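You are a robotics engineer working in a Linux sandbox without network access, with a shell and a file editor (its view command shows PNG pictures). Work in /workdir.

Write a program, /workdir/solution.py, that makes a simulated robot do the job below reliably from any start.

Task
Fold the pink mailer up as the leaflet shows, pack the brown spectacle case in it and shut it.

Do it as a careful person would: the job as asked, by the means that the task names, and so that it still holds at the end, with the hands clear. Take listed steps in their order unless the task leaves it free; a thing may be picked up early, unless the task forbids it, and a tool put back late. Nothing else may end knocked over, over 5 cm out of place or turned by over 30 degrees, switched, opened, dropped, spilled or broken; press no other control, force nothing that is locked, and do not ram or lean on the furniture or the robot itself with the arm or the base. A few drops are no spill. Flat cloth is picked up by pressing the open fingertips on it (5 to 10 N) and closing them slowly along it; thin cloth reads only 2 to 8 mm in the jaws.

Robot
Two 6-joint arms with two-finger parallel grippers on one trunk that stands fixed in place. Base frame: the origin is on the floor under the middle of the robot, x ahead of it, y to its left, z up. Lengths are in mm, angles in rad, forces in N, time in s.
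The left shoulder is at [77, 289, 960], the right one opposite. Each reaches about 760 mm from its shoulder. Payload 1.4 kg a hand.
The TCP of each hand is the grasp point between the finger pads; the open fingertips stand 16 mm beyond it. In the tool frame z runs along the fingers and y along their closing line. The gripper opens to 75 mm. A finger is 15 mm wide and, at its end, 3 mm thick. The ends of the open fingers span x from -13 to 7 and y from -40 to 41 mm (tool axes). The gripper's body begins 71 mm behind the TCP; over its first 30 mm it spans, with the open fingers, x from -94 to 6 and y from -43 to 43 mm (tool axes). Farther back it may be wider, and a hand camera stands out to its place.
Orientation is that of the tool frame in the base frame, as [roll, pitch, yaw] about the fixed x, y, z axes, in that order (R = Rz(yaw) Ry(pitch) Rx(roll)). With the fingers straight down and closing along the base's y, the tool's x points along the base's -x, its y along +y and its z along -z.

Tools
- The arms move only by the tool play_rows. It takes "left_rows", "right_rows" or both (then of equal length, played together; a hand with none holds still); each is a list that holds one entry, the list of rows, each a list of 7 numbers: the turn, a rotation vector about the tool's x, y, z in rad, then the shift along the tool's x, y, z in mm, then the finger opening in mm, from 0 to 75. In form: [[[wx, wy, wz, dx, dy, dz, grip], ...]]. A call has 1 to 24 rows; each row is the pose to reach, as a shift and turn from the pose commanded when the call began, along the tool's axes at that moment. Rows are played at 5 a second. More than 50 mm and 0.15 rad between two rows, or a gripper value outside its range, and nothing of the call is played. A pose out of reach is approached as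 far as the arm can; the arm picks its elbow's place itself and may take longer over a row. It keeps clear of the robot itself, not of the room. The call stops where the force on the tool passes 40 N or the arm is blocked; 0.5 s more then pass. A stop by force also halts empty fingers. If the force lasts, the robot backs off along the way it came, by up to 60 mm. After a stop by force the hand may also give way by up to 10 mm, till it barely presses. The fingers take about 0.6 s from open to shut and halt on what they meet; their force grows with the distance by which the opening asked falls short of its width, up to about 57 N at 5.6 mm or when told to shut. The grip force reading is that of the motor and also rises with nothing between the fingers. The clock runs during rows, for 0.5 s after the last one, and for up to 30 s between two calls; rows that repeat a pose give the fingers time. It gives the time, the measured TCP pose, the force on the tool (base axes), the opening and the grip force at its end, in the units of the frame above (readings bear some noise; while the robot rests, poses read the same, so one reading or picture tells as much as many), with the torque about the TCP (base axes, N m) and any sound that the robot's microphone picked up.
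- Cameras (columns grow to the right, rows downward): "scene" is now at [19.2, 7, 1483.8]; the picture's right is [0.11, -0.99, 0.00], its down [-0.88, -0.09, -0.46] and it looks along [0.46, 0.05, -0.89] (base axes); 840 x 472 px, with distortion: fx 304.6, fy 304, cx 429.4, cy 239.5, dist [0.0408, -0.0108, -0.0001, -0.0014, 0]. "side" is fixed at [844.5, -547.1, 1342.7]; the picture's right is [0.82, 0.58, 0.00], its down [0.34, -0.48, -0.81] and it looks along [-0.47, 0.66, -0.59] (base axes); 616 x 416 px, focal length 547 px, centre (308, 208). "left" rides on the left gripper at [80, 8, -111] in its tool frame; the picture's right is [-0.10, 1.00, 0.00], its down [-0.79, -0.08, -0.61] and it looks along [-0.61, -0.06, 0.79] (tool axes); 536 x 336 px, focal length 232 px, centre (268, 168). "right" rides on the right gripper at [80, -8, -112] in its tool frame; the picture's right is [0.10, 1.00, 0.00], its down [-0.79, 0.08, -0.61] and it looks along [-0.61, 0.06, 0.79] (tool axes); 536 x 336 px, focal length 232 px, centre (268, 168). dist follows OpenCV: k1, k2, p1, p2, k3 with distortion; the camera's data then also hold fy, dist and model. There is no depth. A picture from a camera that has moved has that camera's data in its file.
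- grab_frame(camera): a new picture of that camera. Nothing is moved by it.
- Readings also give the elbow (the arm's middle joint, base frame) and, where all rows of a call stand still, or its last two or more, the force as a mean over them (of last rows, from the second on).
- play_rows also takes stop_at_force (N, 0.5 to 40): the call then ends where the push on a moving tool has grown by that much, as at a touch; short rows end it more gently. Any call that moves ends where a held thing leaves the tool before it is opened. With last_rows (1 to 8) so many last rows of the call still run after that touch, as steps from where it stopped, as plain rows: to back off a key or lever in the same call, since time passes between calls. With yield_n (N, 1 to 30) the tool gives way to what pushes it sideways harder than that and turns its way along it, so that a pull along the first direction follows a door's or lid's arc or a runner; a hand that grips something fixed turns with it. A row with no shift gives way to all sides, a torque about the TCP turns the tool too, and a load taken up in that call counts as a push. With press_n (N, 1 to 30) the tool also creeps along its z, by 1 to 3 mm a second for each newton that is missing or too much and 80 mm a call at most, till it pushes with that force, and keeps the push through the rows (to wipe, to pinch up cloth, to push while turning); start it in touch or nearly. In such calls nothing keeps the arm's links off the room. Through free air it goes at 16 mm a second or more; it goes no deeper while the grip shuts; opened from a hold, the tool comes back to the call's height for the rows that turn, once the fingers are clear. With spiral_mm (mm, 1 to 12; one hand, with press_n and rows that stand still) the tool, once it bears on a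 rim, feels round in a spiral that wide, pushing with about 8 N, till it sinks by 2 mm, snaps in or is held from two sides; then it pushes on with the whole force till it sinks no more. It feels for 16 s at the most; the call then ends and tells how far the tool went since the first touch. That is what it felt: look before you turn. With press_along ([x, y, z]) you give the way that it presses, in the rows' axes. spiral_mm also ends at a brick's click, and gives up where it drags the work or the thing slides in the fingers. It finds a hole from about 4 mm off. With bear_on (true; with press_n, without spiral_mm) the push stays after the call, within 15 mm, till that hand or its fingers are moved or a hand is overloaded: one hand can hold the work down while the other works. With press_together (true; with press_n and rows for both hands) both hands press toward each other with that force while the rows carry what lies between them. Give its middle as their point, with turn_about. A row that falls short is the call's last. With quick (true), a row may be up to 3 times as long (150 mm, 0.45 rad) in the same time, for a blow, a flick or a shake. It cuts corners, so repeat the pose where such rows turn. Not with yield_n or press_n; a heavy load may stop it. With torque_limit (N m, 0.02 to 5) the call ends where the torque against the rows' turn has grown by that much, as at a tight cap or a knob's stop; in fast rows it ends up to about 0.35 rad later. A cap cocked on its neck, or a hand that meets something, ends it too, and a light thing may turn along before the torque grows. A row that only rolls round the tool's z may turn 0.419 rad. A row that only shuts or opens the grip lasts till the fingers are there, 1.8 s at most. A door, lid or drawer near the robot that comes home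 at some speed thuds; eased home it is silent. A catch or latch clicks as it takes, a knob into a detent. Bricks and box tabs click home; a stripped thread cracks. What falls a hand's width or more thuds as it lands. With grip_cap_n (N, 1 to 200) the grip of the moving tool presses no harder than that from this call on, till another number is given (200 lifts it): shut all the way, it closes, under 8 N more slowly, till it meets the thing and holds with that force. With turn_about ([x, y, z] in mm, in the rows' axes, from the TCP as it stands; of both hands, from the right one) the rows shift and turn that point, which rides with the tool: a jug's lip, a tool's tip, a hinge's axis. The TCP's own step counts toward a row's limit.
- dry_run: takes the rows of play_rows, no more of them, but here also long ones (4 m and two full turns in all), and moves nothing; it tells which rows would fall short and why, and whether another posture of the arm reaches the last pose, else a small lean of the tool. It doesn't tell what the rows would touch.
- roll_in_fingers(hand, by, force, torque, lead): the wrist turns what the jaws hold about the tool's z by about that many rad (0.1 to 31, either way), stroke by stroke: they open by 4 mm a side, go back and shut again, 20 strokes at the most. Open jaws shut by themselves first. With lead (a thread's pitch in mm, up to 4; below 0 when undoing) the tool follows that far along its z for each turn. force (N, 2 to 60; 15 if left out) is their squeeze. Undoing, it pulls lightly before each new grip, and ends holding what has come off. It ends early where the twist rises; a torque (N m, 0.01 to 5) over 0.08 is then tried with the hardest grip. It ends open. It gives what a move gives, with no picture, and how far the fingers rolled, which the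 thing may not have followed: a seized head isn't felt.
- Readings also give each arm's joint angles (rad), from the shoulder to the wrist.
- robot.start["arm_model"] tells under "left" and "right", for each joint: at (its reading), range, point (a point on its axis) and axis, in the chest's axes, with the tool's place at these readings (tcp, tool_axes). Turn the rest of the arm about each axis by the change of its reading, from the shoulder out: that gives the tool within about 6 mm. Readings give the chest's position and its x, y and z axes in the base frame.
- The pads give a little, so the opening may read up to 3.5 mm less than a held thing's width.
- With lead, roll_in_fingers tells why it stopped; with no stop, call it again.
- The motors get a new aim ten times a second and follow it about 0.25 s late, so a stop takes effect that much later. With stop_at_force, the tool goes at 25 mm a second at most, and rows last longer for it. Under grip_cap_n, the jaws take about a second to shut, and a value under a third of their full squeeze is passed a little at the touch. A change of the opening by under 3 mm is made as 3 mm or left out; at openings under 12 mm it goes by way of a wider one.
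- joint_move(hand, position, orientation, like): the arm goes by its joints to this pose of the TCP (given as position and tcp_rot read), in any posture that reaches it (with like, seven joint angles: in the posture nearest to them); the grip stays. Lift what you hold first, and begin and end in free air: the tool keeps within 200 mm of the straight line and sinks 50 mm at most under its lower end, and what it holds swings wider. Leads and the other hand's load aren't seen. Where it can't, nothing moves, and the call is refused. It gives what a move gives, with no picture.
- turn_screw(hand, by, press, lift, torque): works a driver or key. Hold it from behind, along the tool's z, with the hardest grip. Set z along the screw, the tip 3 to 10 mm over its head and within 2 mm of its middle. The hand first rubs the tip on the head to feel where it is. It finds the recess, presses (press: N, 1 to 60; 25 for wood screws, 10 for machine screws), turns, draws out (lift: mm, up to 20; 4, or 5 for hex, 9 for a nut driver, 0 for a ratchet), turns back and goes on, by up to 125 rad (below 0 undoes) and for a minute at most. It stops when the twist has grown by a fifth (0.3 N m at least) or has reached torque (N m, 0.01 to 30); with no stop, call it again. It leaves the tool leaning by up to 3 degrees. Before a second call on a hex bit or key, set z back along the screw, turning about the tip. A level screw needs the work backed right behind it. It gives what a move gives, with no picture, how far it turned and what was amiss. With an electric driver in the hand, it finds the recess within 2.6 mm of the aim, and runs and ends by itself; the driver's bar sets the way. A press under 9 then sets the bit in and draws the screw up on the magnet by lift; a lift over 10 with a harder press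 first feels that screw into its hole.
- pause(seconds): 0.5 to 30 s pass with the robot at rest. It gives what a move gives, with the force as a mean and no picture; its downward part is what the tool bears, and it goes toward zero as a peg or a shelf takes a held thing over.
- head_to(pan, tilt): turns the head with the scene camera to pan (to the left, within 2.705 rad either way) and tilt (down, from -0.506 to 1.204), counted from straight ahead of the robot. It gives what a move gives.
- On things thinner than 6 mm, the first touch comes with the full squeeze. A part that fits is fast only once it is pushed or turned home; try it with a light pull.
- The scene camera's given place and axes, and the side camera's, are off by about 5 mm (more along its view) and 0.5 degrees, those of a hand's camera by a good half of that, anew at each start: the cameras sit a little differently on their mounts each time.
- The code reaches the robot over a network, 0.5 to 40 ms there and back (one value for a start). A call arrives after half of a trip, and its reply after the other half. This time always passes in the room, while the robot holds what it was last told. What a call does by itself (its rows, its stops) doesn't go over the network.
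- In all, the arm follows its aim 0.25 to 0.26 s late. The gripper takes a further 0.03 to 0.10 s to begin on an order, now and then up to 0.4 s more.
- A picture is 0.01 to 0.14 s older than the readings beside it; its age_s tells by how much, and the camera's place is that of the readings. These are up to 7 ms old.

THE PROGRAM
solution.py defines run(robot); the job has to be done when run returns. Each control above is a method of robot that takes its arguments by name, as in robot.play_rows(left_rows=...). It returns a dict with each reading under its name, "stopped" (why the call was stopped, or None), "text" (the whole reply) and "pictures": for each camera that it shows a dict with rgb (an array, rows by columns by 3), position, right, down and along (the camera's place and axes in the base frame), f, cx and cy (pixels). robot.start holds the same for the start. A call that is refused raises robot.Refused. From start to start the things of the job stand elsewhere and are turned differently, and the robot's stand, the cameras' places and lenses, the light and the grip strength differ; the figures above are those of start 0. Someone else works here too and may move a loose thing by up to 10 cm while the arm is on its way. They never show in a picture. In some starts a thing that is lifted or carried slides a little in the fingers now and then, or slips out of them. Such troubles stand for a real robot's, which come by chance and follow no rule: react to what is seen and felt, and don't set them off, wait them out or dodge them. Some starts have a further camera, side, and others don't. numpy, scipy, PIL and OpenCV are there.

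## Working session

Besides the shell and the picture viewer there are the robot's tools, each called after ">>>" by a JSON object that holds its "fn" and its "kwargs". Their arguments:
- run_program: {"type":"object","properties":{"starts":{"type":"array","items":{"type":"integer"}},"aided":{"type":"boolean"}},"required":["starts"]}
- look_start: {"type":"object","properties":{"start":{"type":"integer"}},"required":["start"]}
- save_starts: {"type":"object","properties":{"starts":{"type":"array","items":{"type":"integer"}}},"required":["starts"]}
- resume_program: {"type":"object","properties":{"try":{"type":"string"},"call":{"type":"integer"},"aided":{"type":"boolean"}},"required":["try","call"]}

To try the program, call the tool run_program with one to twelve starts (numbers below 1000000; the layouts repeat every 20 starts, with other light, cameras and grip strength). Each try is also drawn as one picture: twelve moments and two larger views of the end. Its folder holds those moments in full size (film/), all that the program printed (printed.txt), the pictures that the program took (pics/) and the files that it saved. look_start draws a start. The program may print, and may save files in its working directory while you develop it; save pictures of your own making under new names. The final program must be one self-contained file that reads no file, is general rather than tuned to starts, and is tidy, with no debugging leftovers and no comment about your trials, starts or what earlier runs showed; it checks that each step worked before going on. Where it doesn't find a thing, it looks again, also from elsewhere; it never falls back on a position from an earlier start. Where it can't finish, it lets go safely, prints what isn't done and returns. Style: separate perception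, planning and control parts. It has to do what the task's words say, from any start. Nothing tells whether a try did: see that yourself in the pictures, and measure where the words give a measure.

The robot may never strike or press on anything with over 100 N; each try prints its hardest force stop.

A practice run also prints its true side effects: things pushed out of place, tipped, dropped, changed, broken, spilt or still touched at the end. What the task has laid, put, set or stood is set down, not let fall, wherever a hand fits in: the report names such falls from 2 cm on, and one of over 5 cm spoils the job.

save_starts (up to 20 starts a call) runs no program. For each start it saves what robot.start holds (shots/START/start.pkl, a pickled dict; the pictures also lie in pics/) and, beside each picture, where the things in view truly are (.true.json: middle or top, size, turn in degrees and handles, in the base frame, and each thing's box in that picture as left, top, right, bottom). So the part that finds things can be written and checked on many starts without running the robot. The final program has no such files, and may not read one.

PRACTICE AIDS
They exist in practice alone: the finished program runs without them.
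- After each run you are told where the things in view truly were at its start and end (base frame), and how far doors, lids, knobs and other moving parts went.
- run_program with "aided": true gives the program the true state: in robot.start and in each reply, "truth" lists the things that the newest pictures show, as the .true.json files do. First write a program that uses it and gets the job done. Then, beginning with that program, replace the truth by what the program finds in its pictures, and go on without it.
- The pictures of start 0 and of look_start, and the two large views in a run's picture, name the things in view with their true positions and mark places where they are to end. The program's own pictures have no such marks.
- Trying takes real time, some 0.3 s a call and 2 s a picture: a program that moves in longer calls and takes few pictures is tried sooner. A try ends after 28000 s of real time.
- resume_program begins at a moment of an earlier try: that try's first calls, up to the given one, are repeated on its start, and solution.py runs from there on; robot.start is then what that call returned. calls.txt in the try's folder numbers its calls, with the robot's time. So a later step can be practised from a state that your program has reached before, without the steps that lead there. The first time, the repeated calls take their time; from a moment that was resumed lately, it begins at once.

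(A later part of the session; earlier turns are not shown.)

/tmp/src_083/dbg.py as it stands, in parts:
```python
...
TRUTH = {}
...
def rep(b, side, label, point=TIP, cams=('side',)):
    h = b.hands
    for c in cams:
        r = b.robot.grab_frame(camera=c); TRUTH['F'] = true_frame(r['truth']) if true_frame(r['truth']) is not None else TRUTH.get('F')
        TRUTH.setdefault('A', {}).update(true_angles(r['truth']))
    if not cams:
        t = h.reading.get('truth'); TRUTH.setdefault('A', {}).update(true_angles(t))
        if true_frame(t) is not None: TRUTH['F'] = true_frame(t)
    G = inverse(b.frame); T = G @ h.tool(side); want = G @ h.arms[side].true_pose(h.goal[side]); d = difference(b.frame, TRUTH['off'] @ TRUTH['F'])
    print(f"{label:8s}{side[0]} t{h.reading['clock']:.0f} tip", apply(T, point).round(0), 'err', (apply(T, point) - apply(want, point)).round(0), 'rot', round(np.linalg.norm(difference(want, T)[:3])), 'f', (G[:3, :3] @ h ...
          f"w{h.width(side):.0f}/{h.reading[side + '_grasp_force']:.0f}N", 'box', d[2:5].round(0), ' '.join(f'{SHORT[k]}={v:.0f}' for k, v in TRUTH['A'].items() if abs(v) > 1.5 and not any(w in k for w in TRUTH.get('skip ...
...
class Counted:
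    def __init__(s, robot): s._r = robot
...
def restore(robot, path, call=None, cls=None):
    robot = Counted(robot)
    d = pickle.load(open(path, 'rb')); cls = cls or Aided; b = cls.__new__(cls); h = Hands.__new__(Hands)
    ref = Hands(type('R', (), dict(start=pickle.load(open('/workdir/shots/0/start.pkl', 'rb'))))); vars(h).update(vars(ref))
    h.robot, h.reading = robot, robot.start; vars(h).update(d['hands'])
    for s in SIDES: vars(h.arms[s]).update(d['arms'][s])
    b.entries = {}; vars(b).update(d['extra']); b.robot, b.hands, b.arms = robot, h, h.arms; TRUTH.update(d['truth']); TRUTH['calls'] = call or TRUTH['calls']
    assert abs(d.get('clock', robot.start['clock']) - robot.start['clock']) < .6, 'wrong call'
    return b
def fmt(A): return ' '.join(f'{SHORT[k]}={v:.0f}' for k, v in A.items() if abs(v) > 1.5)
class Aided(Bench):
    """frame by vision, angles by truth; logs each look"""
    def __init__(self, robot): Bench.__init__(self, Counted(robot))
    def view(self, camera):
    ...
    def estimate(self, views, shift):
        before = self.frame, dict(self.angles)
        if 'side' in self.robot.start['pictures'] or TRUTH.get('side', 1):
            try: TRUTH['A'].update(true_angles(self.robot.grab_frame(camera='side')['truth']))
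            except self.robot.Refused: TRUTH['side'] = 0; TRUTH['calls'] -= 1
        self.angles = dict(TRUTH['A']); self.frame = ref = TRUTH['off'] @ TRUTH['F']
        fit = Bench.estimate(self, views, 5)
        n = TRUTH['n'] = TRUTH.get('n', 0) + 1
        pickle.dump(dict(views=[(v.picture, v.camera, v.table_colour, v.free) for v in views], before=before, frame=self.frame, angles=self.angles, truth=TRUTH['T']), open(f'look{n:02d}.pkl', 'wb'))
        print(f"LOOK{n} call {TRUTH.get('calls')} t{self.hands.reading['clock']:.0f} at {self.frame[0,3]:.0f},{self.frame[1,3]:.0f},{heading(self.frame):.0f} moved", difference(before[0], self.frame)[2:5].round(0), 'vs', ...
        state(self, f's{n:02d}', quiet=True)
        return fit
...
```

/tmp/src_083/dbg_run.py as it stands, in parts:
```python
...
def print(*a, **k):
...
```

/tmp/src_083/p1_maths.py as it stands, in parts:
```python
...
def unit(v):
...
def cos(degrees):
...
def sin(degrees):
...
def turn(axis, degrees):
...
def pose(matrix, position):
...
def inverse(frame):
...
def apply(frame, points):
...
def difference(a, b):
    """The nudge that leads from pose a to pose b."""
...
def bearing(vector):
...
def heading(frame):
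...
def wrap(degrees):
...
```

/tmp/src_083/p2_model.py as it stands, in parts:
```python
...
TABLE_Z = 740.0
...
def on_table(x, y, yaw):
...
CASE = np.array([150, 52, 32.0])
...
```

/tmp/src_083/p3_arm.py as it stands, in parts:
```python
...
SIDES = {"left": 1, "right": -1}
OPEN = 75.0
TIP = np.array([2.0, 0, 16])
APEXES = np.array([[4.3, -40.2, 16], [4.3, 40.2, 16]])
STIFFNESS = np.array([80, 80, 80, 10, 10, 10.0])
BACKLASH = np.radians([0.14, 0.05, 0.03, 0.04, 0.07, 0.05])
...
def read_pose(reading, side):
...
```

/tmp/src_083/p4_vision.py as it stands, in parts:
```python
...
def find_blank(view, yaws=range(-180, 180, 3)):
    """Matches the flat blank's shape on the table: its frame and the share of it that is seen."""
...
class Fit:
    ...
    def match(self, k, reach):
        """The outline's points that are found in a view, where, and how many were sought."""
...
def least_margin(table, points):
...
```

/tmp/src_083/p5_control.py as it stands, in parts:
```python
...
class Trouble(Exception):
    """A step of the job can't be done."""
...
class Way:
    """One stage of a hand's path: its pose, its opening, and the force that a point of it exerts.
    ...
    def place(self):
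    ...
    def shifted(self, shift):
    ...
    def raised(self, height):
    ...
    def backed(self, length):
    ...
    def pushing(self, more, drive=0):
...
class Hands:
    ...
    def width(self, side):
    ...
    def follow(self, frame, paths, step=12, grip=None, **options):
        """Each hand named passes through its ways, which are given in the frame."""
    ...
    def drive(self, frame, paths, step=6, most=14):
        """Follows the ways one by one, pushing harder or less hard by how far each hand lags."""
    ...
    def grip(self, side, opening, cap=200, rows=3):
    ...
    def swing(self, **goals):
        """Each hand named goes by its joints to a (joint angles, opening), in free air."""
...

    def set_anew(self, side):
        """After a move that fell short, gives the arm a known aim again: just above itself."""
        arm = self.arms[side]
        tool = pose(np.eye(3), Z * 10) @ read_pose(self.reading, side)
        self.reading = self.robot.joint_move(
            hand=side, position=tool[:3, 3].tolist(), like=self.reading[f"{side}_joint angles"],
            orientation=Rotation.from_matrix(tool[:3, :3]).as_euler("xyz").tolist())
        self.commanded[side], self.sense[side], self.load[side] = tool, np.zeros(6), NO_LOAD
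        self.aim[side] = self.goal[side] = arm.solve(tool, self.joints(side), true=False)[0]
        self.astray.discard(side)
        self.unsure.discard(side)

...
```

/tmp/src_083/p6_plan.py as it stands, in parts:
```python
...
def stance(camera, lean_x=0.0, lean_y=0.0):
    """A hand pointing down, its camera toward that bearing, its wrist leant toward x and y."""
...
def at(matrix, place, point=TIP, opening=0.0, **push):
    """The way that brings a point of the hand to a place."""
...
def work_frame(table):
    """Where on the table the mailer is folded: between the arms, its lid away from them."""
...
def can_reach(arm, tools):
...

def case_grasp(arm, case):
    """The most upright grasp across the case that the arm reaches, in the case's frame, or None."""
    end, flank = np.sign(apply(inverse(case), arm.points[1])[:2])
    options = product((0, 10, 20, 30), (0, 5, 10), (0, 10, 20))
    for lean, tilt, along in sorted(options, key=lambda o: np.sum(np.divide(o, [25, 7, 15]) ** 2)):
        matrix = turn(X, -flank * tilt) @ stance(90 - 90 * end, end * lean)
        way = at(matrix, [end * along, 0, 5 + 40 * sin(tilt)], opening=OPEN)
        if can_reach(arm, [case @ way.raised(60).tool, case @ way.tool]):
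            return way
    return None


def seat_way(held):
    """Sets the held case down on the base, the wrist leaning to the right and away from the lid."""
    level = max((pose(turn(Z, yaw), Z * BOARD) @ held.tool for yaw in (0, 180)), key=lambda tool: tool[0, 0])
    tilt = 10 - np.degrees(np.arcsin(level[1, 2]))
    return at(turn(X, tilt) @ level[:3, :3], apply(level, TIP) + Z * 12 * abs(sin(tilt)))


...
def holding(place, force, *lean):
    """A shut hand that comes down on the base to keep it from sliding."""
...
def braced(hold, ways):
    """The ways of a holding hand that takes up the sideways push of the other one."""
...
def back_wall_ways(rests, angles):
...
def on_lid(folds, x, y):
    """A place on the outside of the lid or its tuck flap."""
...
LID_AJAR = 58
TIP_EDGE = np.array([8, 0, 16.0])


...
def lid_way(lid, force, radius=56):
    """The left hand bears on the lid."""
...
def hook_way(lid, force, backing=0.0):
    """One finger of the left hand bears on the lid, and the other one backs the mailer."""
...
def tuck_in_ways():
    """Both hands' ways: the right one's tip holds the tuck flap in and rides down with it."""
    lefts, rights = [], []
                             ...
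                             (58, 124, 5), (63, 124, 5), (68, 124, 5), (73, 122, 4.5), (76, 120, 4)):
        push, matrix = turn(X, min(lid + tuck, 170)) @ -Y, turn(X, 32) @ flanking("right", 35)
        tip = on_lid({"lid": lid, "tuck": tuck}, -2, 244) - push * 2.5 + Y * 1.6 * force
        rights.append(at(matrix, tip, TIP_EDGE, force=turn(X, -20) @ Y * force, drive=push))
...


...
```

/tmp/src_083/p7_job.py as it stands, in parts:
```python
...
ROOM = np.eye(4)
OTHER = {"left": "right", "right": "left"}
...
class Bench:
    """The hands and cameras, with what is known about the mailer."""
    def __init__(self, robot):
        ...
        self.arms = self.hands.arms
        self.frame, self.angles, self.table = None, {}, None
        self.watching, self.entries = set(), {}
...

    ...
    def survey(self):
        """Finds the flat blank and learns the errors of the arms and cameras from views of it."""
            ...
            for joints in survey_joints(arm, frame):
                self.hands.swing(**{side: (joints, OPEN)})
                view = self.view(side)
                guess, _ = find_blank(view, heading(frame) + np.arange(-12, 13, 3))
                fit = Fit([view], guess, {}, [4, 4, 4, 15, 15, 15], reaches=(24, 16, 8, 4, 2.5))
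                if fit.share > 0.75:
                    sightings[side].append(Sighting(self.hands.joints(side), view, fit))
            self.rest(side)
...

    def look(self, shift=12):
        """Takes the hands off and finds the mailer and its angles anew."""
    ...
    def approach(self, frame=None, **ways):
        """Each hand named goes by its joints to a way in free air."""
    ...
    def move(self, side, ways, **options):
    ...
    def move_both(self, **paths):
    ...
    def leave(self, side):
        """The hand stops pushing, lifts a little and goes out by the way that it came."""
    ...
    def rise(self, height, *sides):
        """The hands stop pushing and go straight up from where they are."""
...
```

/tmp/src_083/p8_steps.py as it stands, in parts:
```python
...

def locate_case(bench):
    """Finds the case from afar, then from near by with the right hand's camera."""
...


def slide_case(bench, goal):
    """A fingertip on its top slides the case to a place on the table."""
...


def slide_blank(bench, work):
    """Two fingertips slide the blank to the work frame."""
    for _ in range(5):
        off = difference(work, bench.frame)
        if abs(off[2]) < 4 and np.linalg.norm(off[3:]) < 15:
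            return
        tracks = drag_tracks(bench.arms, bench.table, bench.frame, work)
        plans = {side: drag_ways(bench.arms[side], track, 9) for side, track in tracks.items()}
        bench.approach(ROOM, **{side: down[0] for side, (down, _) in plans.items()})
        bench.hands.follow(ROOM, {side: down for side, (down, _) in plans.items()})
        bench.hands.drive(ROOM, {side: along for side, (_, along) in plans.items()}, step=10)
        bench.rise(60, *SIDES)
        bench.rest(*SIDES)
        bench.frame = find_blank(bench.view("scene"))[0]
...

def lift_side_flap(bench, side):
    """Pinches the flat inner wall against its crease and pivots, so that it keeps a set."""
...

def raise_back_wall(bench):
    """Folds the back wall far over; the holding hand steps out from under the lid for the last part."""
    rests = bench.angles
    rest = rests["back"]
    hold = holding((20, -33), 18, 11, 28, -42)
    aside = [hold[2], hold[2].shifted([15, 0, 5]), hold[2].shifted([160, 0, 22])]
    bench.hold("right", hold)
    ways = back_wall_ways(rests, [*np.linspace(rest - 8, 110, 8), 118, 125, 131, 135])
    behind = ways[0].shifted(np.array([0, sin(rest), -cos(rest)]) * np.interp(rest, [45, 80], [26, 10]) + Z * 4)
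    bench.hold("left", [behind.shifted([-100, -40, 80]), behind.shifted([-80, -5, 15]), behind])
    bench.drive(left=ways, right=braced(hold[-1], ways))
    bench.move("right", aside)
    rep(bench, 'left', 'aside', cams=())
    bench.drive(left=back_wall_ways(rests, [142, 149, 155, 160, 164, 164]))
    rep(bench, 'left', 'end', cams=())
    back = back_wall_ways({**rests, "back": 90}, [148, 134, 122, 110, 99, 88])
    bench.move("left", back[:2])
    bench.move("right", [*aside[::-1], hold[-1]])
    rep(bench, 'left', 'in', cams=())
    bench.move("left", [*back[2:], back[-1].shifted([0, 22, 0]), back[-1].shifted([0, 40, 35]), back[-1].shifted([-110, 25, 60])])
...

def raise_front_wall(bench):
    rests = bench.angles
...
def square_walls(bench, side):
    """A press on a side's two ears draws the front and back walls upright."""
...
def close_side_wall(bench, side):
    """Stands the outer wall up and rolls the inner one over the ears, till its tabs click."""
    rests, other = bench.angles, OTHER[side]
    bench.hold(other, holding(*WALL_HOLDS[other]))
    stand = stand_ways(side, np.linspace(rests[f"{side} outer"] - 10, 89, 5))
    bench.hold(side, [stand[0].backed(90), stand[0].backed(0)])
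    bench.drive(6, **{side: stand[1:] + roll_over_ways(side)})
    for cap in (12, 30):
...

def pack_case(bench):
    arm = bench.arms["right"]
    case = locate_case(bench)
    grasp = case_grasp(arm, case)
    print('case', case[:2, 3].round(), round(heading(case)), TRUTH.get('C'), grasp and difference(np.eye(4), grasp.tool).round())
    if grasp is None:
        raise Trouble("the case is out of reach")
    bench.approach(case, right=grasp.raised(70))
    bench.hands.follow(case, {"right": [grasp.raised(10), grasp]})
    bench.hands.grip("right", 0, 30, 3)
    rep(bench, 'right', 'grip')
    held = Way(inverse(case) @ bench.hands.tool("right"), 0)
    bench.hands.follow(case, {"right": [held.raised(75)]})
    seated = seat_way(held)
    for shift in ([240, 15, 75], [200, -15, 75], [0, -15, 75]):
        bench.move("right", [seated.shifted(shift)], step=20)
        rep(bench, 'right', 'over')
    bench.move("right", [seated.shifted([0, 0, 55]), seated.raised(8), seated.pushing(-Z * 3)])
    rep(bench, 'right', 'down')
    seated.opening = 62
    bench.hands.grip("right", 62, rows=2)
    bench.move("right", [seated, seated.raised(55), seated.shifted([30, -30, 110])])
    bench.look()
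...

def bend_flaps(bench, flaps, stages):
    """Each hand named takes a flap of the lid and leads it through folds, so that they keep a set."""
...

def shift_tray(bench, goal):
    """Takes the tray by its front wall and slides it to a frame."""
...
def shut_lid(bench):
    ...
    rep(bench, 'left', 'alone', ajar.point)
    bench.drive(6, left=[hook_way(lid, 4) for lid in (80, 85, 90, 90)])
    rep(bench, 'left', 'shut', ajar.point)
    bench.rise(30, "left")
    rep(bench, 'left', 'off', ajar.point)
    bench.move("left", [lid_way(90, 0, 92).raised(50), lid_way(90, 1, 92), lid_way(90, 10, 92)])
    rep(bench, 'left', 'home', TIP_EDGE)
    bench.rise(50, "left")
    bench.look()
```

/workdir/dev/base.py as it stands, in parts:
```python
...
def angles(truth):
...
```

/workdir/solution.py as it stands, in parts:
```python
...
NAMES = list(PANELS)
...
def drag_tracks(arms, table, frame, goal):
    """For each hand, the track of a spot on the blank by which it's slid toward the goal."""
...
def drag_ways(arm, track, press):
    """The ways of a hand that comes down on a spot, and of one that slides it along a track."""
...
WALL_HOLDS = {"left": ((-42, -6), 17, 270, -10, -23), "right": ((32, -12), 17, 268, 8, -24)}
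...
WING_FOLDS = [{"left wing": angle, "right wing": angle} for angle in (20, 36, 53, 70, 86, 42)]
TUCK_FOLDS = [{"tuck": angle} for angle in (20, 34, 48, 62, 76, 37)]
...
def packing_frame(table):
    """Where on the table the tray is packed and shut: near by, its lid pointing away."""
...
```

```bash
cd /workdir/src; python3 - <<'E'
import re
p=open('p6_plan.py').read()
old=p[p.index('def case_grasp'):p.index('def seat_way')]
new='''def easiest(arm, case, options, scales, way_for):
    """The way for the smallest options that the arm reaches, in the case's frame, or None."""
    for option in sorted(product(*options), key=lambda option: np.linalg.norm(np.divide(option, scales))):
        way = way_for(*option)
        if can_reach(arm, [case @ way.raised(30).tool, case @ way.tool]):
            return way
    return None


def case_grasp(arm, case):
    """The jaws across the case, the wrist leaning toward its nearer end."""
    end, flank = np.sign(apply(inverse(case), arm.points[1])[:2])

    def way_for(lean, tilt, along):
        matrix = turn(X, -flank * tilt) @ stance(90 - 90 * end, end * lean)
        return at(matrix, [end * along, 0, 5 + 40 * sin(tilt) + max(lean - 33, 0) / 2], opening=OPEN)

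    return easiest(arm, case, ((0, 15, 30, 40, 47), (0, 6, 12), (0, 20, 40, 55)), (25, 8, 22), way_for)


def case_hook(arm, case):
    """Both fingertips behind a case that lies too far off and broadside to be grasped."""
    end, flank = np.sign(apply(inverse(case), arm.points[1])[:2])

    def way_for(lean, skew, along):
        toward = flank * (90 - skew * end)
        return at(stance(toward, lean * cos(toward), lean * sin(toward)),
                  [end * along, -flank * (42 + 37 * sin(skew)), 18], TIP_EDGE, OPEN)

    return easiest(arm, case, ((30, 40, 45, 50), (0, 15, 30), (0, 20, 40)), (25, 15, 20), way_for)


def case_frame(arm, place, grasp):
    """The case at a place, with the end by which it's grasped toward the arm's shoulder."""
    return on_table(*place[:2], bearing(arm.points[1] - place) + 180 * (grasp.tool[0, 0] < 0))


'''
p=p.replace(old,new)
p=p.replace('''TIP_EDGE = np.array([8, 0, 16.0])
''','')
p=p.replace('on_lid({"lid": lid, "tuck": tuck}, -2, 244)','on_lid({"lid": lid, "tuck": tuck}, -8, 244)')
open('p6_plan.py','w').write(p)
p=open('p3_arm.py').read()
p=p.replace('''TIP = np.array([2.0, 0, 16])
''','''TIP = np.array([2.0, 0, 16])
TIP_EDGE = np.array([8.0, 0, 16])
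''')
open('p3_arm.py','w').write(p)

p=open('p8_steps.py').read()
old=p[p.index('def slide_case'):p.index('def slide_blank')]
new='''def take_case(bench, side, case, grasp):
    """Grasps the case and lifts it off the table; returns the hand's way in the case's frame."""
    bench.approach(case, **{side: grasp.shifted(Z * 30 - grasp.tool[:3, 2] * 60)})
    bench.hands.follow(case, {side: [grasp.raised(30), grasp]})
    bench.hands.grip(side, 0, 30, 3)
    held = Way(inverse(case) @ bench.hands.tool(side), 0)
    if abs(bench.hands.width(side) - CASE[1]) > 7:
        raise Trouble("the case isn't in the jaws")
    bench.hands.follow(case, {side: [held.raised(18)]})
    return held


def move_case(bench, side, case, grasp, place):
    held, goal = take_case(bench, side, case, grasp), case_frame(bench.arms[side], place, grasp)
    bench.hands.follow(goal, {side: [held.raised(18), held.pushing(-Z * 2)]}, step=16)
    rep(bench, side, 'set', cams=())
    bench.hands.grip(side, OPEN, rows=2)
    bench.hands.follow(goal, {side: [grasp, grasp.shifted(Z * 40 - grasp.tool[:3, 2] * 50)]})


def pull_case(bench, side, case, hook):
    pulled = hook.shifted(unit(hook.tool[:3, 0] * [1, 1, 0]) * 115)
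    bench.approach(case, **{side: hook.shifted(Z * 35 - hook.tool[:3, 2] * 40)})
    bench.hands.follow(case, {side: [hook.raised(30), hook, pulled, pulled.raised(70)]}, step=8)


def fetch_case(bench, case, place):
    """Brings the case to a place, or at least nearer to the right hand."""
    for side, goal in (("right", place), ("left", HANDOVER)):
        grasp = case_grasp(bench.arms[side], case)
        if grasp:
            return move_case(bench, side, case, grasp, goal)
    for side in ("right", "left"):
        hook = case_hook(bench.arms[side], case)
        if hook:
            return pull_case(bench, side, case, hook)
    raise Trouble("the case is out of reach")


def park_case(bench, place):
    """Sets the case aside, where it's clear of the folding and easy to take."""
    for _ in range(5):
        case = locate_case(bench)
        print('case', case[:2, 3].round(), round(heading(case)), 'goal', place[:2].round(), TRUTH['C']['centre'], TRUTH['C']['yaw'], TRUTH['C']['tilt'])
        if np.linalg.norm(case[:2, 3] - place[:2]) < 25:
            return
        bench.attempt(fetch_case, case, place)
    raise Trouble("the case can't be set aside")


'''
p=p.replace(old,new)
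p=p.replace('''def locate_case(bench):''','''HANDOVER = np.array([540, -60, TABLE_Z])


def locate_case(bench):''')
old=p[p.index('def raise_back_wall'):p.index('def raise_front_wall')]
new='''def raise_back_wall(bench):
    """Folds the back wall far over, so that it springs back to about upright."""
    rests = bench.angles
    rest = rests["back"]
    hold = holding((20, -33), 18, 11, 28, -42)
    bench.hold("right", hold)
    ways = back_wall_ways(rests, [*np.linspace(rest - 8, 110, 8), 118, 125, 131, 136, 140, 140])
    behind = ways[0].shifted(np.array([0, sin(rest), -cos(rest)]) * np.interp(rest, [45, 80], [26, 10]) + Z * 4)
    bench.hold("left", [behind.shifted([-100, -40, 80]), behind.shifted([-80, -5, 15]), behind])
    bench.drive(left=ways, right=braced(hold[-1], ways))
    rep(bench, 'left', 'end', cams=())
    back = back_wall_ways({**rests, "back": 72}, [125, 110, 96, 84, 72])
    bench.move_both(left=back, right=[hold[-1]])
    bench.move("left", [back[-1].shifted([0, 22, -3]), back[-1].shifted([-60, 30, 20]), back[-1].shifted([-110, 15, 60])])
    bench.leave("right")
    bench.look()


'''
p=p.replace(old,new)
old=p[p.index('def pack_case'):p.index('def bend_flaps')]
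new='''def pack_case(bench):
    case = locate_case(bench)
    grasp = case_grasp(bench.arms["right"], case)
    print('case', case[:2, 3].round(), round(heading(case)), TRUTH['C']['centre'], TRUTH['C']['yaw'])
    if grasp is None:
        fetch_case(bench, case, apply(bench.frame, PARKING))
        return
    seated = seat_way(take_case(bench, "right", case, grasp))
    for shift in ([225, 10, 18], [215, -10, 72], [0, -10, 72]):
        bench.move("right", [seated.shifted(shift)], step=20)
        if abs(bench.hands.width("right") - CASE[1]) > 7:
            raise Trouble("the case has slipped")
        rep(bench, 'right', 'over', cams=())
    bench.move("right", [seated.shifted([0, 0, 55]), seated.raised(8), seated.pushing(-Z * 3)])
    rep(bench, 'right', 'down')
    seated.opening = 62
    bench.hands.grip("right", 62, rows=2)
    bench.move("right", [seated, seated.raised(55), seated.shifted([30, -30, 110])])
    bench.look()


'''
p=p.replace(old,new)
p=p.replace('''HANDOVER = np.array([540, -60, TABLE_Z])
''','''HANDOVER = np.array([540, -60, TABLE_Z])
PARKING = np.array([314, 104, 0])
''')
old=p[p.index('    bench.drive(6, left=[hook_way(lid, 4)'):]
new='''    bench.drive(6, left=[hook_way(lid, 4) for lid in (80, 85, 90, 90)])
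    rep(bench, 'left', 'shut', ajar.point)
    bench.rise(50, "left")
    bench.look()


def press_lid(bench):
    """Presses the lid home near its front edge."""
    touch = lid_way(bench.angles["lid"], 0, 92)
    bench.hold("left", [touch.raised(60), touch.raised(10), touch])
    bench.move("left", [lid_way(90, 2, 92), lid_way(90, 10, 92)], step=4)
    rep(bench, 'left', 'home', TIP_EDGE)
    bench.rise(50, "left")
    bench.look()
'''
p=p.replace(old,new)
open('p8_steps.py','w').write(p)

p=open('p7_job.py').read()
p=p.replace('''                self.hands.swing(**{side: (joints, OPEN)})
                view = self.view(side)
''','''                try:
                    self.hands.swing(**{side: (joints, OPEN)})
                except Trouble:
                    continue
                view = self.view(side)
''')
p+='''
    def let_go(self):
        """Wherever the hands are, they loosen their grip and draw back from the table."""
        self.hands.loosen()
        for side in SIDES:
            way = Way(self.hands.tool(side))
            if way.place()[2] < TABLE_Z + 190:
                try:
                    self.hands.follow(ROOM, {side: [way.backed(55), way.backed(70).raised(70)]})
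                except Trouble:
                    self.hands.set_anew(side, 60)

    def attempt(self, step, *details):
        """Does a step; returns whether it ran to its end, and else frees the hands."""
        try:
            step(self, *details)
            return True
        except (Trouble, self.robot.Refused) as trouble:
            print(f"{step.__name__}: {trouble}")
            self.let_go()
            return False
'''
open('p7_job.py','w').write(p)

p=open('p5_control.py').read()
p=p.replace('''    def set_anew(self, side):
        """After a move that fell short, gives the arm a known aim again: just above itself."""
        arm = self.arms[side]
        tool = pose(np.eye(3), Z * 10) @ read_pose(self.reading, side)
''','''    def loosen(self):
        """Opens both jaws a little where they are, whatever the arms were last told."""
        self.opening = {side: min(self.width(side) + 16, OPEN) for side in SIDES}
        self.reading = self.robot.play_rows(grip_cap_n=200, **{
            f"{side}_rows": [[[0] * 6 + [opening]] * 3] for side, opening in self.opening.items()})
        self.astray.update(SIDES)

    def set_anew(self, side, rise=10):
        """After a move that fell short, gives the arm a known aim again: above itself."""
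        arm = self.arms[side]
        tool = pose(np.eye(3), Z * rise) @ read_pose(self.reading, side)
''')
open('p5_control.py','w').write(p)
E
cat > x_a.py <<'E'
def run(robot):
    b = Aided(robot); b.survey()
    try:
        work = work_frame(b.table); print('work', work[:2, 3], 'margin', least_margin(b.table, apply(work, [PARKING])))
        park_case(b, apply(work, PARKING))
        b.frame = find_blank(b.view("scene"))[0]; b.look()
        slide_blank(b, work)
    except Trouble as e: print('TROUBLE', e)
E
./mk x_a.py; grep -n "left the tool\|would meet" -r /workdir/runs/0[4-9]*/out.txt | cut -c1-260 | awk 'NR%6==1' | head
```

```text
/workdir/runs/042_start0/out.txt:22:  !! t707 ['stopped in row 2 (right hand): the held thing left the tool; the commanded pose is now the measured one']
/workdir/runs/049_start7/out.txt:19:  !! t290 ["left hand out of reach, approached as far as the arm can: row 2 (row 2: the arm would meet the robot's body; short by 11.0 mm and 0.035 rad)"]
/workdir/runs/065_start0/out.txt:13:  !! t701 ['stopped in row 1 (right hand): the held thing left the tool; the commanded pose is now the measured one']
/workdir/runs/068_start0/out.txt:9:  !! t909 ["right hand out of reach, approached as far as the arm can: row 1 (row 1: the arm would meet the robot's body; short by 13.0 mm and 0.017 rad)"]
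```

```bash
cd /workdir/src; cat > p9_main.py <<'E'

def is_closed(angles, side):
    return angles[f"{side} outer"] > 70 and angles[f"{side} top"] + angles[f"{side} inner"] > 165


def is_near(frame, goal, turned, shifted):
    off = difference(goal, frame)
    return abs(off[2]) < turned and np.linalg.norm(off[3:]) < shifted


def agenda(bench):
    """Every step in its order: whether it is done, how often it may be tried, and what it takes."""
    angles, work, packing = bench.angles, work_frame(bench.table), packing_frame(bench.table)
    flat = max(angles.values()) < 30
    yield not flat or is_near(bench.frame, work, 6, 20), 8, slide_blank, work
    for side in SIDES:
        yield angles[f"{side} top"] + angles[f"{side} inner"] > 14, 5, lift_side_flap, side
    yield angles["front"] > 15, 4, lift_front_wall
    yield angles["back"] > 35, 4, scoop_back_wall
    yield angles["back"] > 62, 4, raise_back_wall
    yield angles["front"] > 70, 4, raise_front_wall
    closed = {side: is_closed(angles, side) for side in SIDES}
    yield all(closed.values()) or is_near(bench.frame, work, 8, 25), 6, shift_tray, work
    for side in SIDES:
        ears = [ear for ear in (f"{side} back ear", f"{side} front ear") if angles[ear] < 68]
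        yield closed[side] or not ears, 4, fold_ears, side, ears
    for side in ("right", "left"):
        yield angles[f"{side} top"] > 30, 4, crease_side_wall, side
        yield closed[side], 4, close_side_wall, side
    yield bench.packed, 4, pack_case
    yield angles["lid"] > 70 or is_near(bench.frame, packing, 8, 25), 5, shift_tray, packing
    yield min(angles["left wing"], angles["right wing"]) > 30, 3, bend_wings
    for side in ("right", "left"):
        yield angles[f"{side} wing"] > 84, 3, double_wing, side
    yield angles["tuck"] > 25, 3, bend_tuck
    yield angles["lid"] > 30, 3, crease_lid
    yield angles["lid"] > 76 and angles["tuck"] > 80, 5, shut_lid
    yield angles["lid"] > 87, 3, press_lid


def do_job(bench):
    bench.survey()
    park_case(bench, apply(work_frame(bench.table), PARKING))
    bench.frame = find_blank(bench.view("scene"))[0]
    bench.look()
    go_on(bench)


def go_on(bench):
    tries = Counter()
    while True:
        for done, most, step, *details in agenda(bench):
            if not done:
                break
        else:
            return
        name = " ".join([step.__name__, *(word for word in details if isinstance(word, str))])
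        tries[name] += 1
        if tries[name] > most:
            raise Trouble(f"{name} doesn't succeed")
        print('>>', name, tries[name])
        bench.attempt(step, *details)
        bench.look()
E
python3 - <<'E'
import re
p=open('p8_steps.py').read()
p=p.replace("    bench.look()\n\n\n","\n\n").replace("    bench.rise(50, \"left\")\n    bench.look()\n","    bench.rise(50, \"left\")\n")
old=p[p.index('def slide_blank'):p.index('def lift_side_flap')]
new='''def slide_blank(bench, work):
    """Two fingertips slide the blank toward the work frame."""
    tracks = drag_tracks(bench.arms, bench.table, bench.frame, work)
    plans = {side: drag_ways(bench.arms[side], track, 9) for side, track in tracks.items()}
    bench.approach(ROOM, **{side: down[0] for side, (down, _) in plans.items()})
    bench.hands.follow(ROOM, {side: down for side, (down, _) in plans.items()})
    bench.hands.drive(ROOM, {side: along for side, (_, along) in plans.items()}, step=10)
    bench.rise(60, *SIDES)
    bench.rest(*SIDES)
    bench.frame = find_blank(bench.view("scene"))[0]


'''
p=p.replace(old,new)
p=p.replace('''def shift_tray(''','''def bend_wings(bench):
    bend_flaps(bench, {side: f"{side} wing" for side in SIDES}, WING_FOLDS)


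def bend_tuck(bench):
    bend_flaps(bench, {"right": "tuck"}, TUCK_FOLDS)


def shift_tray(''')
p=p.replace('''    rests, other = bench.angles, OTHER[side]
    bench.hold(other, holding(*WALL_HOLDS[other]))
''','''    rests, other = bench.angles, OTHER[side]
    if rests[f"{other} outer"] < 60:
        square_walls(bench, other)
    bench.hold(other, holding(*WALL_HOLDS[other]))
''')
p=p.replace('''seated.shifted([30, -30, 110])])
''','''seated.shifted([30, -30, 110])])
    bench.packed = True
''')
open('p8_steps.py','w').write(p)
p=open('p7_job.py').read()
p=p.replace("self.frame, self.angles, self.table = None, {}, None","self.frame, self.table, self.packed = None, None, False\n        self.angles = dict.fromkeys(NAMES[1:], 0.0)")
open('p7_job.py','w').write(p)
p=open('p1_maths.py').read()
p=p.replace("import re\n","import re\nfrom collections import Counter\n")
open('p1_maths.py','w').write(p)
p=open('dbg.py').read()
p=p.replace("""    for c in cams:
        r = b.robot.grab_frame(camera=c)""","""    for c in cams:
        r = b.robot.grab_frame(camera=c if TRUTH.get('side', 1) else 'scene')""")
p=p.replace("self.angles = dict(TRUTH['A']);","self.angles = {**self.angles, **TRUTH['A']};")
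p=p.replace("fmt(self.angles))\n        state","fmt(self.angles), *(['case', apply(inverse(TRUTH['F']), TRUTH['C']['centre']).round(), round(wrap(2 * (TRUTH['C']['yaw'] - heading(TRUTH['F']))) / 2)] if getattr(self, 'packed', 0) else []))\n        state")
p=p.replace("    b.entries = {}; vars(b)","    b.entries = {}; b.packed = False; vars(b)")
p=p.replace("    def __init__(self, robot): Bench.__init__(self, Counted(robot))","    def __init__(self, robot): Bench.__init__(self, Counted(robot)); TRUTH['side'] = 'side' in robot.start['pictures']")
open('dbg.py','w').write(p)
E
grep -n "bench.look" p8_steps.py; cat > x_a.py <<'E'
def run(robot):
    b = Aided(robot)
    try: do_job(b)
    except Trouble as e: print('TROUBLE', e); b.let_go()
E
./mk x_a.py; grep -h "bend_flaps\|double_wing\|fold_ears" /workdir/runs/0[5-8]*/solution.py 2>/dev/null | grep -v "^def" | sort | uniq -c; ls /workdir/runs/083_start0; for n in $(seq 0 19); do ls /workdir/shots/$n/pics | grep -c side.png; done | tr '\n' ' '
```

```text
      1         bend_flaps(b, {'left': 'tuck'}, 76); b.look()
      1         bend_flaps(bench, wings, 86)
      2         double_wings(b)
      2         fold_ears(b, 'left', ['left back ear', 'left front ear'])
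      2         fold_ears(b, 'right', ['right back ear', 'right front ear'])
      1         for s in ('left', 'right'): double_wing(b, s)
      2         if min(b.angles['left wing'], b.angles['right wing']) > 80: bend_flaps(b, {'left': 'tuck'}, 76); b.look()
      3     bend_flaps(bench, wings, 86)
      2     bend_flaps(bench, {"left": "tuck"}, 76)
      1     bend_flaps(bench, {"left": "tuck"}, 77)
calls.txt
film
film.png
look26.pkl
out.txt
pics
printed.txt
s26.pkl
solution.py
1 1 1 1 1 1 1 1 1 1 1 1 1 1 1 1 1 1 1 1 
```

```bash
cd /workdir/src; sed -i 's/bend_flaps(bench, {"right": "tuck"}/bend_flaps(bench, {"left": "tuck"}/' p8_steps.py; python3 - <<'E'
p=open('p9_main.py').read()
p=p.replace('''    for side in ("right", "left"):
        yield angles[f"{side} wing"]''','''    for side in SIDES:
        yield angles[f"{side} wing"]''')
open('p9_main.py','w').write(p)
E
./mk x_a.py; cat > /workdir/brief <<'E'
#!/bin/sh
# brief RUN : one line per step
for d in /workdir/runs/$1*; do echo "=== $d"; grep -h '^LOOK\|^>>\|TROUBLE\|^case\|^calib\|^[a-z_]*: \|!!' $d/out.txt | python3 -c "
import sys,re
old={};pre=''
for l in sys.stdin:
    l=l.rstrip()
    if l.startswith('>>'): pre+=l[3:]+' ';continue
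    if l.startswith('LOOK'):
        A=dict(re.findall(r'(\w+)=(-?\d+)',l));ch=' '.join(f'{k}={v}' for k,v in {**{k:'0' for k in old},**A}.items() if abs(int(v)-int(old.get(k,0)))>2);old=A
        m=re.match(r'LOOK(\d+) call (\d+) t(\d+) at (\S+) moved (\[.*?\]) vs (\[.*?\]) (\S+)',l);c=re.search(r'case.*',l)
        sq=lambda s:re.sub(r'[ .]+',' ',s).replace('[ ','[').replace(' ]',']').replace('-0','0')
        print(f'{m[1]}@{m[2]} {pre}{m[4]} {sq(m[5])} {ch}',sq(c[0]) if c else '');pre=''
    else: print('   ',re.sub(r'the commanded pose is now the measured one|approached as far as the arm can','',l.strip())[:150])
"; tail -3 $d/printed.txt 2>/dev/null; done
E
chmod +x /workdir/brief
```

```text
(no output)
```

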